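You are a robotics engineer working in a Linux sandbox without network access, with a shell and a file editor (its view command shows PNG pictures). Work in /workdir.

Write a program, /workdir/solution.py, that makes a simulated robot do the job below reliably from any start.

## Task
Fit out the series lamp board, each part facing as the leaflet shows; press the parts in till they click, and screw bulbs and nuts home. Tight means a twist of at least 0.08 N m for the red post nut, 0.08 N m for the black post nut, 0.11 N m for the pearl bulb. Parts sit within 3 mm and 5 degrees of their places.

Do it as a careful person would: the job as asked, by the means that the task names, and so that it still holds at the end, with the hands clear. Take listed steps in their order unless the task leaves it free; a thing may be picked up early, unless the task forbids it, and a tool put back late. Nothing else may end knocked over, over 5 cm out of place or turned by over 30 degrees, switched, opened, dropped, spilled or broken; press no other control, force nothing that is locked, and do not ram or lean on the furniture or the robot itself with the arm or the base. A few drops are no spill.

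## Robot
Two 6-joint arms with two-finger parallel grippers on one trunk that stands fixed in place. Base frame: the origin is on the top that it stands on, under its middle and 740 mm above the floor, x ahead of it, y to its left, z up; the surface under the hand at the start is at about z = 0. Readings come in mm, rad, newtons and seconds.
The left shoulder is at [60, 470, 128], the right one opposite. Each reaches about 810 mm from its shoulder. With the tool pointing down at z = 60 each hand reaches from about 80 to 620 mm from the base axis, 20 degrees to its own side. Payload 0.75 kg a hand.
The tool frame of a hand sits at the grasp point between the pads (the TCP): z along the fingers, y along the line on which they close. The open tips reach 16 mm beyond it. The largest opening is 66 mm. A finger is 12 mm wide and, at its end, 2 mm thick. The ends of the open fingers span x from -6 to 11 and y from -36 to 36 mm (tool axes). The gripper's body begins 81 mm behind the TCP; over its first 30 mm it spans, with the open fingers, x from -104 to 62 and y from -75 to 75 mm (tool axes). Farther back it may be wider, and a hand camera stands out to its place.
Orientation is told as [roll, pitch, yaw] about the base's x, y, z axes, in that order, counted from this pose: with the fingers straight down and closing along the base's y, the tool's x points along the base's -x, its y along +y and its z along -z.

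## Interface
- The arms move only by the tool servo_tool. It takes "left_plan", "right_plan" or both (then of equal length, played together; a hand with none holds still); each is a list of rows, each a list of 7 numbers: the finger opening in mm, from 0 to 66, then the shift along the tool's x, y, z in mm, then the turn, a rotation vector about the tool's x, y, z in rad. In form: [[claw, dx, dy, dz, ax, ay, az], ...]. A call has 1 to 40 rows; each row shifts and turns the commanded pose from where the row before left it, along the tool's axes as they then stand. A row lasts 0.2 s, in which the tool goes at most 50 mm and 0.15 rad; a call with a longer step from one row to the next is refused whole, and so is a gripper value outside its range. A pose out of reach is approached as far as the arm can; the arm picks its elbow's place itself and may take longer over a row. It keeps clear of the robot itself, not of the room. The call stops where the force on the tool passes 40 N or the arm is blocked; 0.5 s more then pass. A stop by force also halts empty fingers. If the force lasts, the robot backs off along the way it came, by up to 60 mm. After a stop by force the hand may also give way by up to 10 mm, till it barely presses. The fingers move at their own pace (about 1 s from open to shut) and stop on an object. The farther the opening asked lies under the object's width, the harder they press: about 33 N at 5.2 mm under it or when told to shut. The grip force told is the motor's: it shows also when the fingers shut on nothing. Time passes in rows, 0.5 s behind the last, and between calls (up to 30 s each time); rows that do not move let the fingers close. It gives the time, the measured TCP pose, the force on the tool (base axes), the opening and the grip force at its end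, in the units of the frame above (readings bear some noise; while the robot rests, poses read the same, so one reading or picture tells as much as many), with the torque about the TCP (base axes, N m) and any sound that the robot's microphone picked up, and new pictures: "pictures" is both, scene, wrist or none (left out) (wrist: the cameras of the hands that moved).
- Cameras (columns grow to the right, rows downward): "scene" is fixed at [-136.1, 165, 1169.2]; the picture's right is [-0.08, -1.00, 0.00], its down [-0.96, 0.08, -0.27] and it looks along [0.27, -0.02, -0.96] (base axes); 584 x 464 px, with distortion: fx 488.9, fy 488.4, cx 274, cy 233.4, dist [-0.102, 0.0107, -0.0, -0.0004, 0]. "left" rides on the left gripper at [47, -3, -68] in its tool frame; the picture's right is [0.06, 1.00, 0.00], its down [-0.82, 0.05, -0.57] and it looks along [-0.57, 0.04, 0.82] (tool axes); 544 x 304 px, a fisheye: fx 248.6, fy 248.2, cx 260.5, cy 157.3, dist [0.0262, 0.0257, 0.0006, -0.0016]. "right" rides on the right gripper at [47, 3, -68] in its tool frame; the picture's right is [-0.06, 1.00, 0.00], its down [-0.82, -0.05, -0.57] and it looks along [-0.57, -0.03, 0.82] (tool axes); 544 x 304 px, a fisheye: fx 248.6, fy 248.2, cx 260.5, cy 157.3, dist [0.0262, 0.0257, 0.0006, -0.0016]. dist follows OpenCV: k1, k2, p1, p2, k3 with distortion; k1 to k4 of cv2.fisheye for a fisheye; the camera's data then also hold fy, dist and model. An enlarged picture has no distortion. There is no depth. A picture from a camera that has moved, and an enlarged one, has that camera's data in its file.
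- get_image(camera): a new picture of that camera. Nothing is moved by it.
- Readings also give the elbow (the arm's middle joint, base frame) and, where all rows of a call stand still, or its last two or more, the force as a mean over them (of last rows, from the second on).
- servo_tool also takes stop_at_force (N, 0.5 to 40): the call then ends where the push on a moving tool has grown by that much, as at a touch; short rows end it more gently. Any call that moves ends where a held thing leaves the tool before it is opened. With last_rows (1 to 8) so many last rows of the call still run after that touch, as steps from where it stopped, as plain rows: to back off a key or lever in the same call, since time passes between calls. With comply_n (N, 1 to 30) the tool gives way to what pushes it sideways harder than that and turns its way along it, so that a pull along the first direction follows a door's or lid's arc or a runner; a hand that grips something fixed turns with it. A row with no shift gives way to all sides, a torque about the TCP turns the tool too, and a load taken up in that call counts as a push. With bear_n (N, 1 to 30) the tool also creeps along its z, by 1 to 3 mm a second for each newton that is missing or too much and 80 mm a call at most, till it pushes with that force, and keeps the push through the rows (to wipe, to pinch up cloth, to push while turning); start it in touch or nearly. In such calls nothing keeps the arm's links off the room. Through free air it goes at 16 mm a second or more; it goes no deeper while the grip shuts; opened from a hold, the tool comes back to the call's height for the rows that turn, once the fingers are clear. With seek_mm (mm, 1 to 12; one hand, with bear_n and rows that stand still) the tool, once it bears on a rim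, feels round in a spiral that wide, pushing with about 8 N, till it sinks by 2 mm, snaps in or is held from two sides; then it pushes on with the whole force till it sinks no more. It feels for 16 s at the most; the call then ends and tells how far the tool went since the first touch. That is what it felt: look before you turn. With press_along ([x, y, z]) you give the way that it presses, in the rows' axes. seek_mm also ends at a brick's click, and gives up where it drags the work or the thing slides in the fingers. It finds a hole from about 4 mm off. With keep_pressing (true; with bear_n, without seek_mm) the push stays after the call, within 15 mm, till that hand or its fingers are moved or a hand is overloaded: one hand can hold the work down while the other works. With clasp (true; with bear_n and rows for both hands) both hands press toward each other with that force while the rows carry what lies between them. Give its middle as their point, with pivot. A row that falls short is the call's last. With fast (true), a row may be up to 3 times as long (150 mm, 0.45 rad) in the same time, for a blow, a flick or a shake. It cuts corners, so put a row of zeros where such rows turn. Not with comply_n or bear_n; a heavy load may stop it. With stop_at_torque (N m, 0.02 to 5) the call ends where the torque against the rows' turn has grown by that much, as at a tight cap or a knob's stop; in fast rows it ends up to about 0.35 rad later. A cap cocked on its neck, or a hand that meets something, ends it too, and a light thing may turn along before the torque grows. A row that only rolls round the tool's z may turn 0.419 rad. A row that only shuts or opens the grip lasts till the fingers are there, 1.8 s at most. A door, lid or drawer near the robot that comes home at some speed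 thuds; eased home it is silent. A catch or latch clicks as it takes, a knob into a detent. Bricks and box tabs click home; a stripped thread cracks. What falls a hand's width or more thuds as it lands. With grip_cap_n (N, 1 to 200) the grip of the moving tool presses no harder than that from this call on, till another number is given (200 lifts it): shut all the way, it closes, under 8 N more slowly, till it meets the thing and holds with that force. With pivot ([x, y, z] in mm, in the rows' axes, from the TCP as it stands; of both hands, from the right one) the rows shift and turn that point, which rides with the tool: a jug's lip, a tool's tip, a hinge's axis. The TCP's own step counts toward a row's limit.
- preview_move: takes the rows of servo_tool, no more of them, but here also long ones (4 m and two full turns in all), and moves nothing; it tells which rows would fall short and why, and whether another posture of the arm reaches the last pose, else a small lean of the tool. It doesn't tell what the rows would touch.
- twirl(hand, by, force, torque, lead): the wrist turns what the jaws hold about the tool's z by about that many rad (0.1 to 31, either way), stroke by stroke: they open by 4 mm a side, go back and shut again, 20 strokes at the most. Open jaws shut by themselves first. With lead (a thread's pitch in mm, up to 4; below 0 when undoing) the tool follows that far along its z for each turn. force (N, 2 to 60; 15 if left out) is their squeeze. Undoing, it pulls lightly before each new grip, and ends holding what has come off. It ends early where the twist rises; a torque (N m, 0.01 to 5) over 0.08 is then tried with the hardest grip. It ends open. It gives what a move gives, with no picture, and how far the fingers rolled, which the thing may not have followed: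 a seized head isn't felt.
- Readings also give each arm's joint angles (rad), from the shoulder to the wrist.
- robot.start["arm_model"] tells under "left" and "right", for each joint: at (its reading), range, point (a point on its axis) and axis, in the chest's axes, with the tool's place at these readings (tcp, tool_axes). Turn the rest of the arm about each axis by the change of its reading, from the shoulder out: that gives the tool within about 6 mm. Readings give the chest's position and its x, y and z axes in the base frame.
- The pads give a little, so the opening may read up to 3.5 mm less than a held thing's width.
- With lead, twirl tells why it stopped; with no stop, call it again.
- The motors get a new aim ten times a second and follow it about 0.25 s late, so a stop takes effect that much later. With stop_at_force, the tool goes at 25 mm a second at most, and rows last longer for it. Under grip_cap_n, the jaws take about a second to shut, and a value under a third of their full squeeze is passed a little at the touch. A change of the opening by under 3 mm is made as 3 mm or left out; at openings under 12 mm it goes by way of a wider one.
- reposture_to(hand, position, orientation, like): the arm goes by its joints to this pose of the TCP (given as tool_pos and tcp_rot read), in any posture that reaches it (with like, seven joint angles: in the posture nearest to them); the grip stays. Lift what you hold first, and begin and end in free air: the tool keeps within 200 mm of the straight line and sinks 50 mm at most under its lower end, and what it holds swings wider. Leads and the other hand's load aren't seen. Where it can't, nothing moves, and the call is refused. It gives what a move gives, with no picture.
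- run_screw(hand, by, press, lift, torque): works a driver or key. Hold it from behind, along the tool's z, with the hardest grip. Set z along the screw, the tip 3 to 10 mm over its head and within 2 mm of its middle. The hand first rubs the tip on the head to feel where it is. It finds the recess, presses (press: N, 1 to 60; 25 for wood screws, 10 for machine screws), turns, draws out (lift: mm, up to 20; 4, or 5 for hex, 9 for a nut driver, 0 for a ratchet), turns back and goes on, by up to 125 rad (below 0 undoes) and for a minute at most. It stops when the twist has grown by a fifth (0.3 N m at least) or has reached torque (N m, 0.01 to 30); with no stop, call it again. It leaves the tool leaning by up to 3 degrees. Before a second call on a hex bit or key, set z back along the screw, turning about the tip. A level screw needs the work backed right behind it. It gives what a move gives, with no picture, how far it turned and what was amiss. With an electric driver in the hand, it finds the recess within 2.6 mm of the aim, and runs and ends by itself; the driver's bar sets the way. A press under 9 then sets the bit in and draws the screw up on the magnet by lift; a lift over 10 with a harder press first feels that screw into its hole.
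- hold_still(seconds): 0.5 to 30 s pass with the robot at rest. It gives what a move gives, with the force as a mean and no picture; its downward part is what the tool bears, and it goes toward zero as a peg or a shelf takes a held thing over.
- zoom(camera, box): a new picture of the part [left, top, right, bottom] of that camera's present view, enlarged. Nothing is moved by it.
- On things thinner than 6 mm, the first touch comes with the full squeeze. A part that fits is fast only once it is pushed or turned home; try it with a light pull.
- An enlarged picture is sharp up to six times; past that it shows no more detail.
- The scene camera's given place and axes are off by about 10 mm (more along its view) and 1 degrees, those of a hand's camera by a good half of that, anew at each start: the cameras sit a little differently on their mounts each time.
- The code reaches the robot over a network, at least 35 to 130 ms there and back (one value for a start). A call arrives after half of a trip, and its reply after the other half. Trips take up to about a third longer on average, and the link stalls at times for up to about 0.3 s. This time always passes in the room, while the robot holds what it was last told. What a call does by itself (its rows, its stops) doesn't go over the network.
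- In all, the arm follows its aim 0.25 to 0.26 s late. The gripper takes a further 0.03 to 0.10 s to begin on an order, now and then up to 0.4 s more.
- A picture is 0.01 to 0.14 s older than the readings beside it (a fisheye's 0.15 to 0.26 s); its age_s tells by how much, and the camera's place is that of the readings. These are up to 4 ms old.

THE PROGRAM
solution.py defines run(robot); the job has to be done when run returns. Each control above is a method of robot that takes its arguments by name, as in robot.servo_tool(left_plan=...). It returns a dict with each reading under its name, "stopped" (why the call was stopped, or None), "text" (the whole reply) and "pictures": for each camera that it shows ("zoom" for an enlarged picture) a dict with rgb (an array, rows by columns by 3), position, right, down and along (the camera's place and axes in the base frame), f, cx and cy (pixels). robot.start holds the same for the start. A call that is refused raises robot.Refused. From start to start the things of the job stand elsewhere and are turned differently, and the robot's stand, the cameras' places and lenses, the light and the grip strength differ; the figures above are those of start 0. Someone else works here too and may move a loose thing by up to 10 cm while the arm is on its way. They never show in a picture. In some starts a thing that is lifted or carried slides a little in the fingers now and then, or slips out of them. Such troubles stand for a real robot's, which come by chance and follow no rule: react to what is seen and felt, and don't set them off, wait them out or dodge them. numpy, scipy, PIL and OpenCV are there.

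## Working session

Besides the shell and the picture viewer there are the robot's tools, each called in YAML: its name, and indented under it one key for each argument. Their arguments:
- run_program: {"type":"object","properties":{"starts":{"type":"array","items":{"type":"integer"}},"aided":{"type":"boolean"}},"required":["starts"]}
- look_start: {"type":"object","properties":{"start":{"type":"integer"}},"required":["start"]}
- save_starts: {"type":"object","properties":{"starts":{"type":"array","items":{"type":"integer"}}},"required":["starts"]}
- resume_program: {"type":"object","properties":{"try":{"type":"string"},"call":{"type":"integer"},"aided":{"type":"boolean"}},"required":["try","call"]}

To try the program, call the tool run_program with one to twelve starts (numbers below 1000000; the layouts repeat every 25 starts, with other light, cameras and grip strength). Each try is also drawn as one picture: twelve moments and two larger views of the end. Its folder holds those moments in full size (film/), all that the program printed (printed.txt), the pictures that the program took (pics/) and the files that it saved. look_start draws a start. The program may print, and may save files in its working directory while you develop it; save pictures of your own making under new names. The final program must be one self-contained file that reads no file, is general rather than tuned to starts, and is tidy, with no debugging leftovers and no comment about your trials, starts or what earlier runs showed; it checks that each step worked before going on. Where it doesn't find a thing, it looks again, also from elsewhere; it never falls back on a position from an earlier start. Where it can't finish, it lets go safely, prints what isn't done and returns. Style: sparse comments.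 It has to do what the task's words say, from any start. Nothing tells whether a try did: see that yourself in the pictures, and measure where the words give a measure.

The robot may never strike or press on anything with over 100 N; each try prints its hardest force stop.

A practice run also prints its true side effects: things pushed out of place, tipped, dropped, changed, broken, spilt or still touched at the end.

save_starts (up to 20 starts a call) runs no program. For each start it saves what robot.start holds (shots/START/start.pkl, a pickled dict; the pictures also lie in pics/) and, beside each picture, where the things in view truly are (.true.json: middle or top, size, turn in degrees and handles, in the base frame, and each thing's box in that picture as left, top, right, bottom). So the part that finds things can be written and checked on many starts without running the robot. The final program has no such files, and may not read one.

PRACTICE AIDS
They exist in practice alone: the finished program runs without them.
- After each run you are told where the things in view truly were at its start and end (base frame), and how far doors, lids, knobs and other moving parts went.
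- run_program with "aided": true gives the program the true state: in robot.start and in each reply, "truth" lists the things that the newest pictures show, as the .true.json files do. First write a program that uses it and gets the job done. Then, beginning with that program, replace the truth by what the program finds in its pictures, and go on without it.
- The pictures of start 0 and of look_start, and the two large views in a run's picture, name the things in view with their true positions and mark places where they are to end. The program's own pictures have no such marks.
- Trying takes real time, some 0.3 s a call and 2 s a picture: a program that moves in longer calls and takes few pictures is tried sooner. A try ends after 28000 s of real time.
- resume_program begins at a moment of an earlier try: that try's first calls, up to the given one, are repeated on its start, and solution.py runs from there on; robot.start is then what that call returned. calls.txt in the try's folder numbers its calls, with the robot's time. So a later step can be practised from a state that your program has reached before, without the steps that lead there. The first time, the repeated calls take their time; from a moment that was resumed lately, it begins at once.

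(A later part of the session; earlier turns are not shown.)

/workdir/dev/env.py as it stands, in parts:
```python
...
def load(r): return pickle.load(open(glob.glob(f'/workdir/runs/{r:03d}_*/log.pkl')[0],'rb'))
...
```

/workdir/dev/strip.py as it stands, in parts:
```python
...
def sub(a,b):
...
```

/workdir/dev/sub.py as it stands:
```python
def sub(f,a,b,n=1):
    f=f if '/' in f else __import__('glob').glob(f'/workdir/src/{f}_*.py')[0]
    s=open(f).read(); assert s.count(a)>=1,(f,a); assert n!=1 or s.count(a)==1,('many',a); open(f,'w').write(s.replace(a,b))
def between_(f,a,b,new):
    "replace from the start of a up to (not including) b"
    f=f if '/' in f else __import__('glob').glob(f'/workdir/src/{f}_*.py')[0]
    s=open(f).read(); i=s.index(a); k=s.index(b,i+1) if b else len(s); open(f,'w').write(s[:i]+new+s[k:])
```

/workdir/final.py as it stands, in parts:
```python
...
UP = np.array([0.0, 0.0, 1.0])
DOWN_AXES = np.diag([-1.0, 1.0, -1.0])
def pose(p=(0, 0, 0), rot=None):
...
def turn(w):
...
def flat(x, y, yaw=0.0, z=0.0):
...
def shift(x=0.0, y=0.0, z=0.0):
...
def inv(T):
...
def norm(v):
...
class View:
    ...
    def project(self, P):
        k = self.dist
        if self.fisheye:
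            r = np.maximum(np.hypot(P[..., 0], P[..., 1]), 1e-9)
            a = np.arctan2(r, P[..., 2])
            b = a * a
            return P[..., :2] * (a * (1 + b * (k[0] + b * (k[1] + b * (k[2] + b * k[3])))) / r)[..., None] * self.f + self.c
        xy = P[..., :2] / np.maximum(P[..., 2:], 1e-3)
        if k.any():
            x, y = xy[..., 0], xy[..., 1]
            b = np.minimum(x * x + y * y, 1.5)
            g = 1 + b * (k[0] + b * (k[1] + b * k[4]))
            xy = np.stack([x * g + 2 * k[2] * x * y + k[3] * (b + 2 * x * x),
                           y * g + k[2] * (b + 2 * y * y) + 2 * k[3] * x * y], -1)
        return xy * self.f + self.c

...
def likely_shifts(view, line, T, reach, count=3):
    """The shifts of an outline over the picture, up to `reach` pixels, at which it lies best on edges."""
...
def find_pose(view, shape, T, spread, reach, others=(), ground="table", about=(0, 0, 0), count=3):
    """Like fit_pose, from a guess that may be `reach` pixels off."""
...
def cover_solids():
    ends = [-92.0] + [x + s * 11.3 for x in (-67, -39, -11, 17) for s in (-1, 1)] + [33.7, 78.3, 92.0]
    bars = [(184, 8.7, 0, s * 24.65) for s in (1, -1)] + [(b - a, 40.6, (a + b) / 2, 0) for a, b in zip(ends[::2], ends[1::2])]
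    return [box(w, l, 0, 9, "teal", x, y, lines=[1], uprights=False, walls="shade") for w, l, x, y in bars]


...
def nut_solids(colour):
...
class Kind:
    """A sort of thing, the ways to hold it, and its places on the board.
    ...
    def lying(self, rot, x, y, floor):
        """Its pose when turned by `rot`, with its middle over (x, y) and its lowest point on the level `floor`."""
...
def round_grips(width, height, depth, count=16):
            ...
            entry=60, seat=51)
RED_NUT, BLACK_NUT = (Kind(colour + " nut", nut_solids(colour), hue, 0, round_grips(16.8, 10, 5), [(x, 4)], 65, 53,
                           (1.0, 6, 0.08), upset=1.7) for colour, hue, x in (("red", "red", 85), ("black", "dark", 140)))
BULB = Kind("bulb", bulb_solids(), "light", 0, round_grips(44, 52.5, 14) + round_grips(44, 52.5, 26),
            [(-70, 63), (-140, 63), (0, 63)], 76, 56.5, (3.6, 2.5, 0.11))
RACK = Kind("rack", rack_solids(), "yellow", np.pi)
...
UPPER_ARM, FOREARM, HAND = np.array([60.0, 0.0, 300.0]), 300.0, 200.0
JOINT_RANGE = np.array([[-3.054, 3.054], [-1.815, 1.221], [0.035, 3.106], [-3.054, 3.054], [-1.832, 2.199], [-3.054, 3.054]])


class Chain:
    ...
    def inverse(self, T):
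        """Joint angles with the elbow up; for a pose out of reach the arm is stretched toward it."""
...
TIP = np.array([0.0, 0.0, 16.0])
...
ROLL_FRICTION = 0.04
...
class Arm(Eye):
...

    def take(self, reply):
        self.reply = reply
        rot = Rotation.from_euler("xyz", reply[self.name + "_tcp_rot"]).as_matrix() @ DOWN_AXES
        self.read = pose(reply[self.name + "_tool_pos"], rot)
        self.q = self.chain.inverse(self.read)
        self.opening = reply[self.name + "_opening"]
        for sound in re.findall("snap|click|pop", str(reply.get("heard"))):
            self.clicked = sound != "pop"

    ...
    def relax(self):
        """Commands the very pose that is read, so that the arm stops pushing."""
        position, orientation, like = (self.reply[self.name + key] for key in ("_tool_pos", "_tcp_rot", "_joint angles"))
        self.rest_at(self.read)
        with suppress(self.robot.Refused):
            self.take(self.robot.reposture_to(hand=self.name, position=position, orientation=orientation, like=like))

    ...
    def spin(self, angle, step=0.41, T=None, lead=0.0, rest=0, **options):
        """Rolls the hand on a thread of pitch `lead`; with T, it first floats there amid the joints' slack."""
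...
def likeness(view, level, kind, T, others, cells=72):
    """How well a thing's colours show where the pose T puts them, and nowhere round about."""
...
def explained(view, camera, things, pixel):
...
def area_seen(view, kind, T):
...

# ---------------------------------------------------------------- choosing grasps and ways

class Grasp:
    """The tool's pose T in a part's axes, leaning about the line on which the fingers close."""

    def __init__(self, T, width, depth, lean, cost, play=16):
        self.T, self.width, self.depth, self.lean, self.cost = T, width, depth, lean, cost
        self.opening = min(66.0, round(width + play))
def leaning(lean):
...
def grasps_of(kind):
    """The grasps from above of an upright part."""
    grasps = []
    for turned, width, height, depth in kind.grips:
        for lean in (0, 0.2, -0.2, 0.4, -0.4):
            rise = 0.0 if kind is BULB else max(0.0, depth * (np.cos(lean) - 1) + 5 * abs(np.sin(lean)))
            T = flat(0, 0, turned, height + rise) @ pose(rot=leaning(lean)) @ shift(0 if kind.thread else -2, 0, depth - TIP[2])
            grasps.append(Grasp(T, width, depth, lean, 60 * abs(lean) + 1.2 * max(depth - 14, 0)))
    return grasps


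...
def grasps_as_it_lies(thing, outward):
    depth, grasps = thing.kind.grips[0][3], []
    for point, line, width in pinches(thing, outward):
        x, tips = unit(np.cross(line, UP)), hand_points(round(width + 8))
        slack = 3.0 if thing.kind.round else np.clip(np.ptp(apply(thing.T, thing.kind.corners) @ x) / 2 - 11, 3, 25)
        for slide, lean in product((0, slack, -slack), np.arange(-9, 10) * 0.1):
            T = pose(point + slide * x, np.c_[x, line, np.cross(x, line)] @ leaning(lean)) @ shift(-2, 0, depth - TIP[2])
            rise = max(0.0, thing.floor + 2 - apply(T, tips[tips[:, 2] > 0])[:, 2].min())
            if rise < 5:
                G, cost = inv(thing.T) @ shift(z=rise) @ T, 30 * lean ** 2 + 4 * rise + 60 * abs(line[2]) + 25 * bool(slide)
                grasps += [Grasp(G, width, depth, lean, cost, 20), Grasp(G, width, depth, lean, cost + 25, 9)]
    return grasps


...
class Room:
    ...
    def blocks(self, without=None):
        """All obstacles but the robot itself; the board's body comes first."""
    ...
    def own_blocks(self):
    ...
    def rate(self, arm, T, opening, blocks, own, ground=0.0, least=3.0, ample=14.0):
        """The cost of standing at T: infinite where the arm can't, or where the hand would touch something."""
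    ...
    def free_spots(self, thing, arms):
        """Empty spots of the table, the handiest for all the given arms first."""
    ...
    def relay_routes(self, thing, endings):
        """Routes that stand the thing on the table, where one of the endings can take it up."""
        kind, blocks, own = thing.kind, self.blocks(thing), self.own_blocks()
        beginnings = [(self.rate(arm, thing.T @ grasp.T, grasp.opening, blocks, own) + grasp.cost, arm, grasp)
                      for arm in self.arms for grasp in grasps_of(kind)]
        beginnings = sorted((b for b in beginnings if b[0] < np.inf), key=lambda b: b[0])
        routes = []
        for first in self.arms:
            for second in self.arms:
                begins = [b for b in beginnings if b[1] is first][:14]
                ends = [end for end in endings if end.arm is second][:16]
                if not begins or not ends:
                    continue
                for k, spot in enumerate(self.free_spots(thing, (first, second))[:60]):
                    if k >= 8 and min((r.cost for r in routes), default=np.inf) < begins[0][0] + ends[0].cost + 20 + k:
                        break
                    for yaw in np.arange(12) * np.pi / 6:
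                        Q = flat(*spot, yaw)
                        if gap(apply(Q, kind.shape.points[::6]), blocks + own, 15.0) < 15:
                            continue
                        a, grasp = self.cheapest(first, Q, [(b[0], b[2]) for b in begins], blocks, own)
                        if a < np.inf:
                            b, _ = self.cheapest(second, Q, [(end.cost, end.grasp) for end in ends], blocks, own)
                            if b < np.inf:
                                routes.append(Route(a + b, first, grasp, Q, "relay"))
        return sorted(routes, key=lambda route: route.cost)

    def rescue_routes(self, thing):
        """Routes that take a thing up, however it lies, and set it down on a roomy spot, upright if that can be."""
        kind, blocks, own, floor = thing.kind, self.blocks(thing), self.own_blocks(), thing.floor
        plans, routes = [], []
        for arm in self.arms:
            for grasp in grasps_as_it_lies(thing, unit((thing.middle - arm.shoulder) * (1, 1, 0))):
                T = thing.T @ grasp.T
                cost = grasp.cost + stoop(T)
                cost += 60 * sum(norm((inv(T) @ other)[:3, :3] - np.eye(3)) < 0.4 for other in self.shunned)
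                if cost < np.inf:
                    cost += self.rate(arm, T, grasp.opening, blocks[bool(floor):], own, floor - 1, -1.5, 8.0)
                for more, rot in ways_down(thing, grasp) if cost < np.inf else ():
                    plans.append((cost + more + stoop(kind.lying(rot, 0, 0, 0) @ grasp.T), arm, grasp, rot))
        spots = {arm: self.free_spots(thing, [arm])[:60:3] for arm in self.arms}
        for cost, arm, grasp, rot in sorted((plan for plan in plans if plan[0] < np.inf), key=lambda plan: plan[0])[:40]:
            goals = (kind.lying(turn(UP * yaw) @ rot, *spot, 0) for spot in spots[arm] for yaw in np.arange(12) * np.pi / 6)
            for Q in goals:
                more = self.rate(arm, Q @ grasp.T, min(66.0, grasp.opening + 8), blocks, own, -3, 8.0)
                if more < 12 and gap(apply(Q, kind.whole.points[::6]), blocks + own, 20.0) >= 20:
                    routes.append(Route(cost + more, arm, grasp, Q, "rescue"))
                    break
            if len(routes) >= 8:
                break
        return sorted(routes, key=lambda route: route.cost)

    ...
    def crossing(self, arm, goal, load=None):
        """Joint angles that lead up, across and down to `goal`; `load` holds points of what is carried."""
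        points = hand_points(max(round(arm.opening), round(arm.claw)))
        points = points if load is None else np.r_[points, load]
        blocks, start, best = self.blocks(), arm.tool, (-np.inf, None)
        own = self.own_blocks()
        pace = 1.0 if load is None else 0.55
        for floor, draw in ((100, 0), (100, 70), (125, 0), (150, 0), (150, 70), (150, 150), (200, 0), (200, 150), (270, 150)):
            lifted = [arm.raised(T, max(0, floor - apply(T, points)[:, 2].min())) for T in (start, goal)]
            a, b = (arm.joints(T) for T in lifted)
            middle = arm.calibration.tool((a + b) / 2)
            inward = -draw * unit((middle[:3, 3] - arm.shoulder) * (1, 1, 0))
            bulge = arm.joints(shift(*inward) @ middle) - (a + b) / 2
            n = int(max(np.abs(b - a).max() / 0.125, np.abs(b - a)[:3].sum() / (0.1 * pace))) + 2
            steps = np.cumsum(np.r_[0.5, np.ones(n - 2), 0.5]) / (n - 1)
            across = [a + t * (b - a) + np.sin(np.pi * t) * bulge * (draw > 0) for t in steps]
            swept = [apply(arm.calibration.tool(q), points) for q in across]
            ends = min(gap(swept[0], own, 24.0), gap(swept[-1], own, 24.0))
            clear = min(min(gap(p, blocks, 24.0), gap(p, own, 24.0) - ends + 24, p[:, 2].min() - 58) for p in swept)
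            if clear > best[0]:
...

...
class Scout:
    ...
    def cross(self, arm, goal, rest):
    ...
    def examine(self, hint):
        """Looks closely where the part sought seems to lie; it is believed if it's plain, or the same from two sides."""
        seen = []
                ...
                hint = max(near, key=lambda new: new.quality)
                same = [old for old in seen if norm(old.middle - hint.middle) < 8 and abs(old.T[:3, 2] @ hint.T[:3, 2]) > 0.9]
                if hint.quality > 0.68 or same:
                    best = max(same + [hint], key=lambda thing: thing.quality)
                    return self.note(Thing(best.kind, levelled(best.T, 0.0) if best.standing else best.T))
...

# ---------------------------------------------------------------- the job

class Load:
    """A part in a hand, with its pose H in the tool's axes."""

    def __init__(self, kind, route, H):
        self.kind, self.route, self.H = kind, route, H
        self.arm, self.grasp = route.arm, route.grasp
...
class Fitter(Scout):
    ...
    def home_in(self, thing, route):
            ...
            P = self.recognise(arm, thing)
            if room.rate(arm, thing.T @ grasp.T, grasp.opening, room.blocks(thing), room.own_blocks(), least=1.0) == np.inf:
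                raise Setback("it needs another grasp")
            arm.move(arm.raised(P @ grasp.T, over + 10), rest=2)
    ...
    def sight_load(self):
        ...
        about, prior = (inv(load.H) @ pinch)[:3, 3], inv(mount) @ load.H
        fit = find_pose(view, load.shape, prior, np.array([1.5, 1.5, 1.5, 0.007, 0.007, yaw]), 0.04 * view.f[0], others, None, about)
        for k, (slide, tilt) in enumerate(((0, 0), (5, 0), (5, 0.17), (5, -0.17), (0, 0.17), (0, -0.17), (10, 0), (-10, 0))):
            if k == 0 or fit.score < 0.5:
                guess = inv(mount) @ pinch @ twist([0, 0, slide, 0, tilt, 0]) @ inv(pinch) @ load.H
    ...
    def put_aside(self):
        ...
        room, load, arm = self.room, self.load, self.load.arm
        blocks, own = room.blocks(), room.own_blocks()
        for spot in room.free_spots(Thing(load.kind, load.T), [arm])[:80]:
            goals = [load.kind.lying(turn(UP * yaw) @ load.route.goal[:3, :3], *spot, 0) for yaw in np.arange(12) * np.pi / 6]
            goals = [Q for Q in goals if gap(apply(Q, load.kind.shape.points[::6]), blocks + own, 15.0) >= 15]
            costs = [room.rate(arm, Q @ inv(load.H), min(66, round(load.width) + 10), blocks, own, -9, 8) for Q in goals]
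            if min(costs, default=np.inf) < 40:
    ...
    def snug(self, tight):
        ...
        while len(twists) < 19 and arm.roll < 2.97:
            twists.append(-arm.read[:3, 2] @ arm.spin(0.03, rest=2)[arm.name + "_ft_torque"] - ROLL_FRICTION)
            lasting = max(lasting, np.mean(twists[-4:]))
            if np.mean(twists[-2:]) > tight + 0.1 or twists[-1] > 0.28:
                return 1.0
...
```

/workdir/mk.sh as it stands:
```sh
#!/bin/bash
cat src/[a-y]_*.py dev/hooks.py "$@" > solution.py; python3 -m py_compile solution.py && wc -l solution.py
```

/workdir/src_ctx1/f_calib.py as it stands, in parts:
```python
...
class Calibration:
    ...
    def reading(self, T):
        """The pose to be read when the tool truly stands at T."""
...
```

```bash
cd /workdir; cat src/i_detect.py
```

```text
# ---------------------------------------------------------------- finding things in a picture

TABLE = np.array([[-70.0, -610.0], [680.0, 610.0]])


def on_plane(view, camera, uv, z=0.0):
    """Where the pixels' rays meet the level z; far away for rays that miss it."""
    rays = view.rays(uv) @ camera[:3, :3].T
    return camera[:3, 3] + rays * ((z - camera[2, 3]) / np.minimum(rays[:, 2], -1e-3))[:, None]


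def from_above(view, camera, z, cell):
    """The picture laid out on the level z over the table: its colours, which cells are in view, and their places."""
    x, y = np.meshgrid(*(np.arange(a, b, cell) for a, b in TABLE.T), indexing="ij")
    places = np.stack([x, y, np.full_like(x, z)], -1)
    P = apply(inv(camera), places)
    uv = view.project(P)
    return view.sample(uv), view.inside(uv) & (P[..., 2] > 0.3 * np.linalg.norm(P, axis=-1)), places


def table_colour(view, camera):
    colours, seen, _ = from_above(view, camera, 0.0, 8.0)
    colours = colours[seen]
    grey = colours[(colours.max(1) < 1.45 * colours.min(1)) & (colours.mean(1) > 55) & (colours.mean(1) < 200)]
    return np.median(grey, 0) if len(grey) > 20 else PALETTE[MATERIAL["table"]]


def find_board(view, camera, shape, others=()):
    """The board's fit in the camera's axes, sought all over the table by the colour of its wood."""
    cell = 5.0
    colours, seen, places = from_above(view, camera, TOP, cell)
    r, g, b = np.moveaxis(colours / table_colour(view, camera), -1, 0)
    wood = seen & (r > 1.25 * g) & (r > 1.4 * b) & (r < 2.6 * g)
    bare = seen & (np.abs(np.log((r + 0.01) / (b + 0.01))) < 0.15) & (g > 0.7) & (g < 1.3)
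    votes = wood.astype(np.float32) - bare
    grid = np.stack(np.meshgrid(*[np.arange(-42, 43) * cell] * 2, indexing="ij"), -1)
    best = (0.0, np.eye(4))
    for yaw in np.arange(0, np.pi, np.pi / 60):
        inside = (np.abs(grid @ turn((0, 0, yaw))[:2, :2]) < (180, 100)).all(-1)
        total = cv2.filter2D(votes, -1, inside.astype(np.float32), borderType=cv2.BORDER_CONSTANT)
        k = np.unravel_index(total.argmax(), total.shape)
        if total[k] > best[0]:
            best = (total[k], flat(*places[k][:2], yaw))
    guesses = [inv(camera) @ best[1] @ flat(0, 0, yaw) for yaw in (0, np.pi)]
    reach = 45 * view.f[0] / max(norm(guesses[0][:3, 3]), 100)
    fits = [find_pose(view, shape, T, np.array([30, 30, 20, 0.03, 0.03, 0.08]), reach, others, about=(0, 0, TOP))
            for T in guesses]
    return max(fits, key=lambda fit: fit.score)


def find_leaflet(view, camera):
    """The leaflet's pose by the white of its lower and side margins, and how plainly they show."""
    light = (view.image / table_colour(view, camera)).min(2)
    lean = twist([0, 0, 0, 0, np.pi / 6, 0])
    along, up = np.linspace(-200, 200, 25), np.linspace(10, 200, 12)
    border = [((y, 4), (y, -10)) for y in along] + [((s * 206, z), (s * 220, z)) for z in up for s in (1, -1)]
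    border = apply(lean, np.pad(np.array(border), ((0, 0), (0, 0), (1, 0))))
    x, y = np.meshgrid(np.arange(380, 680, 5.0), np.arange(-330, 330, 5.0))
    spots = np.c_[x.ravel(), y.ravel(), np.zeros(x.size)]
    best = (0.0, None)
    for yaw in np.linspace(-0.08, 0.08, 5):
        uv = view.project(apply(inv(camera), spots[:, None, None] + border @ turn((0, 0, yaw)).T))
        u, v = np.moveaxis(np.clip(np.round(uv), 0, view.size - 1).astype(int), -1, 0)
        inner, outer = np.moveaxis(light[v, u], -1, 0)
        score = (np.clip((inner - outer) / 0.3, -0.3, 1) * (inner > 1.25) * view.inside(uv).all(-1)).mean(1)
        if score.max() > best[0]:
            best = (float(score.max()), flat(*spots[score.argmax(), :2], yaw))
    return best


HUE_OF = {"white": "light", "cream": "light", "black": "dark", "bore": "dark", "red": "red", "teal": "teal",
          "beech": "yellow"}
LOOKS = {**HUE_OF, "pit": "dark", "well": "dark"}


def levels(view, camera):
    """The picture's colours as multiples of the table's nearby."""
    level = view.image / table_colour(view, camera)
    mean = level.mean(2)
    bare = (level.max(2) < 1.2 * level.min(2)) & (mean > 0.65) & (mean < 1.25)
    small = cv2.resize(np.dstack([mean * bare, bare]).astype(np.float32), (32, 32), interpolation=cv2.INTER_AREA)
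    small = cv2.GaussianBlur(small, (0, 0), 2.5)
    return level / cv2.resize((small[..., 0] + 0.02) / (small[..., 1] + 0.02), tuple(view.size))[..., None]


def hues(level, lax=0.0):
    """Masks of the parts' colours; lax ones allow for glare and shade."""
    r, g, b = np.moveaxis(level, -1, 0)
    return {"light": (level.min(-1) > 1.22 - 0.22 * lax) & (r < 1.3 * g),
            "dark": (level.max(-1) < 0.66 + 0.34 * lax) & ((g < 1.35 * r) & (r < 1.5 * g) | (lax > 0)),
            "red": (r > (1.9 - 0.72 * lax) * g) & (r > 0.6 - 0.3 * lax),
            "teal": np.minimum(g, b) > (1.3 - 0.15 * lax) * r,
            "yellow": (g > 1.3 * b) & (r > 1.08 * g) & (r < 1.5 * g)}


def likeness(view, level, kind, T, others, cells=72):
    """How well a thing's colours show where the pose T puts them, and nowhere round about."""
    uv = view.project(apply(T, kind.shape.points))
    if view.inside(uv, 0).mean() < 0.85:
        return 0.0
    pad = 0.2 * np.ptp(uv, axis=0).min()
    grid = np.stack(np.meshgrid(*np.linspace(uv.min(0) - pad, uv.max(0) + pad, cells).T), -1).reshape(-1, 2)
    rays = view.rays(grid)
    depth, material, normal = kind.shape.cast(inv(T)[:3, 3], rays @ T[:3, :3])
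    lit = (normal @ (view.told[2, :3] @ T[:3, :3]) > 0.5) & (normal @ T[2, :3] < -0.3)
    plain = view.inside(grid, 0)
    for other, To in others:
        plain &= other.cast(inv(To)[:3, 3], rays @ To[:3, :3])[0] >= depth
    if plain[material >= 0].sum() < 0.6 * (material >= 0).sum():
        return 0.0
    colours = level[tuple(np.clip(np.round(grid), 0, view.size - 1).astype(int).T[::-1])]
    masks, shares = hues(colours, 1.0), []
    masks["dark"] |= colours.max(1) < 0.75 * np.percentile(colours.max(1), 90)
    for name, hue in HUE_OF.items():
        own = ndimage.binary_erosion((material == MATERIAL[name]).reshape(cells, -1)).ravel()
        own &= plain & lit
        if own.sum() >= 3:
            stains = hues(colours)["dark"][own].mean() if name == "white" else 0.0
            shares.append(masks[hue][own].mean() - 4 * stains)
    outside = plain & ~ndimage.binary_dilation((material >= 0).reshape(cells, -1), iterations=2).ravel()
    spill = hues(colours, -0.6 * (kind.hue == "dark"))[kind.hue][outside].sum() / max((material >= 0).sum(), 1)
    return float(np.clip(min(shares, default=0.0) / 0.8, 0, 1) * np.exp(-3 * spill))


def covered(view, others, hue=None):
    """The pixels that known shapes take up; of a shape that bears, only its solids of the given hue count."""
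    mask = np.zeros(view.rgb.shape[:2], np.uint8)
    for shape, T in others:
        for solid in shape.solids:
            P = apply(T, solid.rings.reshape(-1, 3))
            if P[:, 2].min() > 5 and not (hue and shape.bears and LOOKS.get(solid.material) != hue):
                cv2.fillConvexPoly(mask, cv2.convexHull(np.clip(view.project(P), -1e4, 1e4).astype(np.int32)), 1)
    return mask > 0


def blots(view, camera, mask, grain=2):
    """The patches of a mask that may be things: their area, middle pixel and direction."""
    mask = cv2.morphologyEx(mask.astype(np.uint8), cv2.MORPH_OPEN, np.ones((grain, grain)))
    for contour in cv2.findContours(mask, cv2.RETR_EXTERNAL, cv2.CHAIN_APPROX_NONE)[0]:
        hull = cv2.convexHull(contour)
        middle, size, angle = cv2.minAreaRect(on_plane(view, camera, hull, 15.0)[:, :2].astype(np.float32))
        if len(contour) > 20 and (TABLE[0] < middle).all() and (middle < TABLE[1]).all() and min(size) > 9:
            yaw = np.radians(angle) + (np.pi / 2 if size[1] > size[0] else 0)
            yield cv2.contourArea(hull), view.project(apply(inv(camera), np.r_[middle, 15.0])), yaw


def explained(view, camera, things, pixel):
    u, v = np.clip(pixel, 0, view.size - 1).astype(int)
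    return covered(view, [(thing.kind.shape, inv(camera) @ thing.T) for thing in things])[v, u]


def area_seen(view, kind, T):
    return cv2.contourArea(cv2.convexHull(view.project(apply(T, kind.shape.points[::3])).astype(np.float32)))


def rank_guesses(view, camera, guesses, reach, whole=False):
    """Guesses (kind, pose in the room) with the shift that lays each best on the picture's edges, the best first."""
    ranked = []
    for kind, P in guesses:
        T = inv(camera) @ P
        line = Outline(view, kind.whole if whole else kind.shape, T, (), "wood" if P[2, 3] > TOP - 1 else "table", 70)
        if len(line) >= 20:
            shifts, grain = likely_shifts(view, line, T, max(reach * view.f[0] / norm(T[:3, 3]), 4), 1 if guesses[1:] else 3)
            ranked += [(score, kind, T, line, pixels, grain) for score, pixels in shifts]
    return sorted(ranked, key=lambda entry: -entry[0])


def identify(view, camera, level, others, guesses, reach=12.0):
    """The thing that best explains the picture, out of guesses (kind, pose in the room) up to `reach` mm off."""

    def spread(kind):
        return np.array([reach, reach, 5, 0.02, 0.02, 0.15 if kind.period else 0.001])

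    def judge(kind, start, prior, pixels):
        fit = fit_pose(view, kind.shape, start, spread(kind), pixels, prior, others, about=kind.middle)
        like = likeness(view, level, kind, fit.T, others) if fit.score > 0.3 else 0.0
        grounded = np.exp(-0.5 * (max(abs((camera @ fit.T)[2, 3]) - 8, 0) / 10) ** 2)
        return Thing(kind, camera @ fit.T, fit.score * (0.2 + 0.8 * like) * grounded, fit)

    ranked, tried, best = rank_guesses(view, camera, guesses, reach), [], None
    for score, kind, T, line, pixels, grain in ranked:
        tried.append(kind)
        if tried.count(kind) <= 3 and score > 0.7 * ranked[0][0]:
            thing = judge(kind, shifted(view, line, T, pixels, spread(kind), kind.middle), T, 3.0 * grain + 2)
            first = thing.T
            for yaw in kind.lookalike_turns() if tried.count(kind) == 1 and thing.fit.score > 0.4 else ():
                turned = inv(camera) @ first @ flat(0, 0, yaw)
                thing = max(thing, judge(kind, turned, turned, 4.0), key=lambda thing: thing.quality)
            if best is None or thing.quality > best.quality:
                best = thing
    return best


def find_things(view, camera, level, others, known):
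    """The things standing on the table in a picture, but for those already known there."""
    free, found = ~covered(view, others), []
    patches = [(*blot, hue) for hue, mask in hues(level).items() for blot in blots(view, camera, mask & free)]
    for area, pixel, yaw, hue in sorted(patches, key=lambda patch: -patch[0]):
        if explained(view, camera, known + found, pixel):
            continue
        guesses = []
        for kind in KINDS:
            x, y, _ = on_plane(view, camera, pixel, 0.7 * kind.size[2])[0]
            if kind.hue == hue and 0.3 < area / area_seen(view, kind, inv(camera) @ flat(x, y, yaw)) < 2.2:
                guesses += [(kind, flat(x, y, yaw + a)) for a in kind.yaws(np.pi if kind.size[0] > 100 else np.pi / 12)]
        thing = identify(view, camera, level, others, guesses)
        if thing and thing.quality > 0.4:
            x, y, _ = on_plane(view, camera, view.project(apply(inv(camera), thing.middle)), thing.kind.middle[2])[0]
            found.append(Thing(thing.kind, flat(x, y, yaw_of(thing.T)), thing.quality))
    return found


def find_fallen(view, camera, level, others, known, kind, board):
    """The things of a kind that lie any way up in a picture, on the table or on the board."""
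    grain = max(2, round(3 * view.f[0] / camera[2, 3]))
    taken = [(thing.kind.shape, inv(camera) @ thing.T) for thing in known]
    patches, found = [], []
    for hue in {kind.hue, HUE_OF.get(kind.shape.solids[0].material, kind.hue)}:
        free = ~ndimage.binary_dilation(covered(view, others + taken, hue), iterations=max(grain // 2, 1))
        patches += blots(view, camera, hues(level)[hue] & free, grain)
    for area, pixel, _ in sorted(patches, key=lambda patch: -patch[0])[:8]:
        over_board = (np.abs(apply(inv(board), on_plane(view, camera, pixel, TOP + 10)[0])[:2]) < (182, 102)).all()
        floor = TOP if over_board else 0.0
        x, y, _ = on_plane(view, camera, pixel, floor + 0.6 * kind.size.min())[0]
        if explained(view, camera, found, pixel) or not 0.15 < area / area_seen(view, kind, inv(camera) @ flat(x, y, 0, floor)) < 6:
            continue
        guesses = [(kind, kind.lying(rot, x, y, floor)) for rot in kind.falls()]
        spread, things = np.array([10, 10, 10, 0.25, 0.25, 0.25]), []
        for _, _, T, line, pixels, coarse in rank_guesses(view, camera, guesses, 0.3 * kind.size.max() + 4, True)[:20]:
            start = shifted(view, line, T, pixels, spread * [1, 1, 1, 0.1, 0.1, 0.1], kind.middle)
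            fit = fit_pose(view, kind.whole, start, spread, 3.0 * coarse + 2, T, others + taken, about=kind.middle)
            if fit.score > 0.3:
                P, quality = camera @ fit.T, fit.score * (0.2 + 0.8 * likeness(view, level, kind, fit.T, others + taken))
                down = kind.rests[(kind.rests @ P[2, :3]).argmin()]
                sway = np.cross(down, P[2, :3])
                if norm(sway) < 0.2 and down @ P[2, :3] < 0:
                    things.append(Thing(kind, P @ pose(kind.middle, turn(-sway)) @ pose(-kind.middle), quality))
                else:
                    things.append(Thing(kind, P, 0.8 * quality))
        thing = max(things, key=lambda thing: thing.quality, default=None)
        if thing and thing.quality > 0.3:
            ray, high = thing.middle - camera[:3, 3], kind.lowest(thing.T) - floor
            if abs(high) < 6 or not over_board:
                thing.T = shift(*-ray * high / ray[2]) @ thing.T
            found.append(thing)
    return found
```

```bash
cd /workdir; sed -n 216,224p final.py; cat > /tmp/ed3.py <<'E'
import sys; sys.path.insert(0,'dev')
from sub import *
sub('c','''            return P[..., :2] * (a * (1 + b * (k[0] + b * (k[1] + b * (k[2] + b * k[3])))) / r)[..., None] * self.f + self.c
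''','''            bent = a * (1 + b * (k[0] + b * (k[1] + b * (k[2] + b * k[3]))))
            return P[..., :2] * (bent / r)[..., None] * self.f + self.c
''')
sub('d','''    bars = [(184, 8.7, 0, s * 24.65) for s in (1, -1)] + [(b - a''','''    bars = [(184, 8.7, 0, s * 24.65) for s in (1, -1)]
    bars += [(b - a''')
sub('d','''RED_NUT, BLACK_NUT = (Kind(colour + " nut", nut_solids(colour), hue, 0, round_grips(16.8, 10, 5), [(x, 4)], 65, 53,
                           (1.0, 6, 0.08), upset=1.7) for colour, hue, x in (("red", "red", 85), ("black", "dark", 140)))
''','''RED_NUT, BLACK_NUT = (Kind(colour + " nut", nut_solids(colour), hue, 0, round_grips(16.8, 10, 5), [(x, 4)],
                           entry=65, seat=53, thread=(1.0, 6, 0.08), upset=1.7)
                      for colour, hue, x in (("red", "red", 85), ("black", "dark", 140)))
''')
sub('d','''(0, 63)], 76, 56.5, (3.6, 2.5, 0.11))''','''(0, 63)], entry=76, seat=56.5, thread=(3.6, 2.5, 0.11))''')
sub('e','''[0.035, 3.106], [-3.054, 3.054], [-1.832''','''[0.035, 3.106],
                        [-3.054, 3.054], [-1.832''')
sub('g','''        position, orientation, like = (self.reply[self.name + key] for key in ("_tool_pos", "_tcp_rot", "_joint angles"))
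''','''        position, orientation, like = (self.reading(key) for key in ("tool_pos", "tcp_rot", "joint angles"))
''')
sub('g','''    def take(self, reply):
        self.reply = reply
        rot = Rotation.from_euler("xyz", reply[self.name + "_tcp_rot"]).as_matrix() @ DOWN_AXES
        self.read = pose(reply[self.name + "_tool_pos"], rot)
        self.q = self.chain.inverse(self.read)
        self.opening = reply[self.name + "_opening"]
''','''    def reading(self, key):
        return self.reply[f"{self.name}_{key}"]

    def take(self, reply):
        self.reply = reply
        rot = Rotation.from_euler("xyz", self.reading("tcp_rot")).as_matrix() @ DOWN_AXES
        self.read = pose(self.reading("tool_pos"), rot)
        self.q = self.chain.inverse(self.read)
        self.opening = self.reading("opening")
''')
sub('l','''            twists.append(-arm.read[:3, 2] @ arm.spin(0.03, rest=2)[arm.name + "_ft_torque"] - ROLL_FRICTION)
''','''            arm.spin(0.03, rest=2)
            twists.append(-arm.read[:3, 2] @ arm.reading("ft_torque") - ROLL_FRICTION)
''')
sub('i','''            shifts, grain = likely_shifts(view, line, T, max(reach * view.f[0] / norm(T[:3, 3]), 4), 1 if guesses[1:] else 3)
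''','''            span = max(reach * view.f[0] / norm(T[:3, 3]), 4)
            shifts, grain = likely_shifts(view, line, T, span, 1 if guesses[1:] else 3)
''')
sub('i','''        if explained(view, camera, found, pixel) or not 0.15 < area / area_seen(view, kind, inv(camera) @ flat(x, y, 0, floor)) < 6:
''','''        share = area / area_seen(view, kind, inv(camera) @ flat(x, y, 0, floor))
        if explained(view, camera, found, pixel) or not 0.15 < share < 6:
''')
sub('i','''                P, quality = camera @ fit.T, fit.score * (0.2 + 0.8 * likeness(view, level, kind, fit.T, others + taken))
''','''                P = camera @ fit.T
                quality = fit.score * (0.2 + 0.8 * likeness(view, level, kind, fit.T, others + taken))
''')
sub('j','''            T = flat(0, 0, turned, height + rise) @ pose(rot=leaning(lean)) @ shift(0 if kind.thread else -2, 0, depth - TIP[2])
''','''            T = flat(0, 0, turned, height + rise) @ pose(rot=leaning(lean))
            T = T @ shift(0 if kind.thread else -2, 0, depth - TIP[2])
''')
sub('j','''            T = pose(point + slide * x, np.c_[x, line, np.cross(x, line)] @ leaning(lean)) @ shift(-2, 0, depth - TIP[2])
''','''            T = pose(point + slide * x, np.c_[x, line, np.cross(x, line)] @ leaning(lean))
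            T = T @ shift(-2, 0, depth - TIP[2])
''')
sub('j','''                G, cost = inv(thing.T) @ shift(z=rise) @ T, 30 * lean''','''                G = inv(thing.T) @ shift(z=rise) @ T
                cost = 30 * lean''')
sub('j','''        for cost, arm, grasp, rot in sorted((plan for plan in plans if plan[0] < np.inf), key=lambda plan: plan[0])[:40]:
            goals = (kind.lying(turn(UP * yaw) @ rot, *spot, 0) for spot in spots[arm] for yaw in np.arange(12) * np.pi / 6)
''','''        plans = sorted((plan for plan in plans if plan[0] < np.inf), key=lambda plan: plan[0])
        for cost, arm, grasp, rot in plans[:40]:
            goals = (kind.lying(turn(UP * yaw) @ rot, *spot, 0) for spot in spots[arm] for yaw in HOURS)
''')
sub('j','''for yaw in np.arange(12) * np.pi / 6:''','''for yaw in HOURS:''')
sub('j','''# ---------------------------------------------------------------- choosing grasps and ways

''','''# ---------------------------------------------------------------- choosing grasps and ways

HOURS = np.arange(12) * np.pi / 6
CROSSINGS = ((100, 0), (100, 70), (125, 0), (150, 0), (150, 70), (150, 150), (200, 0), (200, 150), (270, 150))


''')
sub('j','''for floor, draw in ((100, 0), (100, 70), (125, 0), (150, 0), (150, 70), (150, 150), (200, 0), (200, 150), (270, 150)):''','''for floor, draw in CROSSINGS:''')
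sub('k','''"""Looks closely where the part sought seems to lie; it is believed if it's plain, or the same from two sides."""''','''"""Looks closely where the part sought seems to lie; it has to be plain, or the same from two sides."""''')
sub('k','''                same = [old for old in seen if norm(old.middle - hint.middle) < 8 and abs(old.T[:3, 2] @ hint.T[:3, 2]) > 0.9]
''','''                same = [old for old in seen
                        if norm(old.middle - hint.middle) < 8 and abs(old.T[:3, 2] @ hint.T[:3, 2]) > 0.9]
''')
sub('l','''            if room.rate(arm, thing.T @ grasp.T, grasp.opening, room.blocks(thing), room.own_blocks(), least=1.0) == np.inf:
''','''            cost = room.rate(arm, thing.T @ grasp.T, grasp.opening, room.blocks(thing), room.own_blocks(), least=1.0)
            if cost == np.inf:
''')
sub('l','''        fit = find_pose(view, load.shape, prior, np.array([1.5, 1.5, 1.5, 0.007, 0.007, yaw]), 0.04 * view.f[0], others, None, about)
''','''        fit = find_pose(view, load.shape, prior, np.array([1.5, 1.5, 1.5, 0.007, 0.007, yaw]), 0.04 * view.f[0],
                        others, None, about)
''')
sub('l','''        for k, (slide, tilt) in enumerate(((0, 0), (5, 0), (5, 0.17), (5, -0.17), (0, 0.17), (0, -0.17), (10, 0), (-10, 0))):
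''','''        for k, (slide, tilt) in enumerate(SLIPS):
''')
sub('l','''# ---------------------------------------------------------------- the job

''','''# ---------------------------------------------------------------- the job

# How a part may have slid along the fingers and tilted between them.
SLIPS = ((0, 0), (5, 0), (5, 0.17), (5, -0.17), (0, 0.17), (0, -0.17), (10, 0), (-10, 0))


''')
sub('l','''*spot, 0) for yaw in np.arange(12) * np.pi / 6]''','''*spot, 0) for yaw in HOURS]''')
sub('l','''        blocks, own = room.blocks(), room.own_blocks()
        for spot in room.free_spots(Thing''','''        blocks, own, opening = room.blocks(), room.own_blocks(), min(66, round(load.width) + 10)
        for spot in room.free_spots(Thing''')
sub('l','''Q @ inv(load.H), min(66, round(load.width) + 10), blocks''','''Q @ inv(load.H), opening, blocks''')
E
python3 /tmp/ed3.py; python3 dev/strip.py; python3 dev/lint.py final.py; cat src/c_view.py | sed -n 1,243p | head -120
```

```text
    def project(self, P):
        k = self.dist
        if self.fisheye:
            r = np.maximum(np.hypot(P[..., 0], P[..., 1]), 1e-9)
            a = np.arctan2(r, P[..., 2])
            b = a * a
            return P[..., :2] * (a * (1 + b * (k[0] + b * (k[1] + b * (k[2] + b * k[3])))) / r)[..., None] * self.f + self.c
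        xy = P[..., :2] / np.maximum(P[..., 2:], 1e-3)
        if k.any():
2368 lines; long: []
undefined set()
unknown attrs {'self.PRIOR'}
unused {'run'}
# ---------------------------------------------------------------- pictures and edge fitting

NUDGE = np.array([0.05] * 3 + [0.001] * 3)


class View:
    """A picture with its lens; points are given in the camera's own axes."""

    def __init__(self, pic):
        self.rgb = np.ascontiguousarray(pic["rgb"])
        self.image = cv2.GaussianBlur(self.rgb.astype(np.float32), (0, 0), 0.7)
        self.size = np.array(self.rgb.shape[1::-1])
        self.f = np.array([pic["f"], pic.get("fy", pic["f"])], float)
        self.c = np.array([pic["cx"], pic["cy"]], float)
        self.dist = np.array(pic.get("dist", np.zeros(5)), float)
        self.fisheye = pic.get("model") == "fisheye"
        u, _, vt = np.linalg.svd(np.array([pic["right"], pic["down"], pic["along"]], float).T)
        self.told = pose(pic["position"], u @ vt)
        self.layers = {}

    def project(self, P):
        k = self.dist
        if self.fisheye:
            r = np.maximum(np.hypot(P[..., 0], P[..., 1]), 1e-9)
            a = np.arctan2(r, P[..., 2])
            b = a * a
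            bent = a * (1 + b * (k[0] + b * (k[1] + b * (k[2] + b * k[3]))))
            return P[..., :2] * (bent / r)[..., None] * self.f + self.c
        xy = P[..., :2] / np.maximum(P[..., 2:], 1e-3)
        if k.any():
            x, y = xy[..., 0], xy[..., 1]
            b = np.minimum(x * x + y * y, 1.5)
            g = 1 + b * (k[0] + b * (k[1] + b * k[4]))
            xy = np.stack([x * g + 2 * k[2] * x * y + k[3] * (b + 2 * x * x),
                           y * g + k[2] * (b + 2 * y * y) + 2 * k[3] * x * y], -1)
        return xy * self.f + self.c

    def rays(self, uv):
        K = np.array([[self.f[0], 0, self.c[0]], [0, self.f[1], self.c[1]], [0, 0, 1]])
        uv = np.asarray(uv, float).reshape(-1, 1, 2)
        if self.fisheye:
            xy = cv2.fisheye.undistortPoints(uv, K, self.dist[:4])
        else:
            xy = cv2.undistortPoints(uv, K, self.dist)
        return unit(np.c_[xy[:, 0], np.ones(len(uv))])

    def inside(self, uv, margin=3):
        return ((uv > margin) & (uv < self.size - 1 - margin)).all(-1)

    def sample(self, uv):
        uv = uv.astype(np.float32)
        return cv2.remap(self.image, uv[..., 0], uv[..., 1], cv2.INTER_LINEAR, borderMode=cv2.BORDER_REPLICATE)

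    def slopes(self, grain):
        """The change of colour along columns and rows, in a picture `grain` times as coarse."""
        if grain not in self.layers:
            small = cv2.resize(self.image, None, fx=1 / grain, fy=1 / grain, interpolation=cv2.INTER_AREA)
            small = cv2.GaussianBlur(small, (0, 0), 0.8)
            gain = np.sqrt(140 / (small.mean(2, keepdims=True) + 20))
            layer = np.concatenate(np.gradient(small, axis=(1, 0)), 2) * gain
            layer[[0, -1]] = layer[:, [0, -1]] = 0
            self.layers[grain] = layer
        return self.layers[grain]


class Outline:
    """The edge points of a shape that a view should show, with the change of colour across each.

    With no `ground` given, what lies behind the shape may be lighter or darker than it.
    """

    def __init__(self, view, shape, T, others=(), ground="table", limit=900):
        eye = inv(T)[:3, 3]
        sight = shape.points - eye
        a, b = ((sight * n).sum(1) < 0 for n in shape.faces)
        P = apply(T, shape.points)
        k = np.flatnonzero(np.where(shape.smooth, a != b, a | b) & (P[:, 2] > 10) & view.inside(view.project(P)))
        if len(k) > 2 * limit:
            k = k[np.linspace(0, len(k) - 1, 2 * limit).astype(int)]
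        span = np.linalg.norm(sight[k], axis=1)
        across = np.cross(sight[k] / span[:, None], shape.tangents[k])
        step = unit(across) * np.maximum(0.2, 1.2 * span / view.f[0])[:, None]
        rays = unit(np.r_[sight[k] + step, sight[k] - step])
        depth, material, normal = shape.cast(eye, rays)
        own = np.isfinite(depth)
        hidden = np.zeros(len(rays), bool)
        for other, To in others:
            rel = inv(To) @ T
            d, m, _ = other.cast(apply(rel, eye), rays @ rel[:3, :3].T)
            front = d < depth
            hidden |= d < np.tile(span, 2) - 1.0
            depth[front], material[front], own[front] = d[front], m[front], False
        either = (material < 0).reshape(2, -1).any(0) & (ground is None)
        material[material < 0] = MATERIAL[ground or "table"]
        depth = np.minimum(depth, 1e5).reshape(2, -1)
        material, normal = material.reshape(2, -1), normal.reshape(2, -1, 3)
        slack = 1.0 + 4 * np.linalg.norm(step, axis=1)
        seen = (depth.max(0) > span - slack) & (depth.min(0) > span - 3 * slack) & own.reshape(2, -1).any(0)
        seen &= ~hidden.reshape(2, -1).any(0) & (np.linalg.norm(across, axis=1) > 0.3)
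        crease = (normal[0] * normal[1]).sum(1) < 0.85
        seen &= (material[0] != material[1]) | crease | (np.abs(depth[0] - depth[1]) > 2 * slack)
        self.index = k[seen]
        self.points, self.step = shape.points[self.index], step[seen]
        self.tangents = shape.tangents[self.index]
        shade = shape.dimming * own.reshape(2, -1) * np.minimum(1 - normal @ (view.told[2, :3] @ T[:3, :3]), 1)
        colours = PALETTE[material] * (1 - shade[..., None])
        change = (colours[0] - colours[1])[seen]
        self.contrast = np.where(either[seen], 0.0, np.linalg.norm(change, axis=1))
        self.change = np.where(self.contrast[:, None] > 45, unit(change), 3 ** -0.5)
        self.trust = np.where((self.contrast > 45) | either[seen], 1.0, 0.35)

    def __len__(self):
        return len(self.index)

    def place(self, view, T):
        self.uv = view.project(apply(T, self.points))
        along = unit(view.project(apply(T, self.points + 0.1 * self.tangents)) - self.uv)
        normal = along[:, ::-1] * [1, -1]
        side = ((view.project(apply(T, self.points + self.step)) - self.uv) * normal).sum(1)
        self.normal = normal * np.where(side < 0, -1, 1)[:, None]
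```

```bash
cd /workdir; ./mk.sh dev/e11.py; python3 dev/lint.py
```

```text
2517 solution.py
undefined set()
unknown attrs {'self.PRIOR'}
unused {'dbg_peek', 'run'}
```

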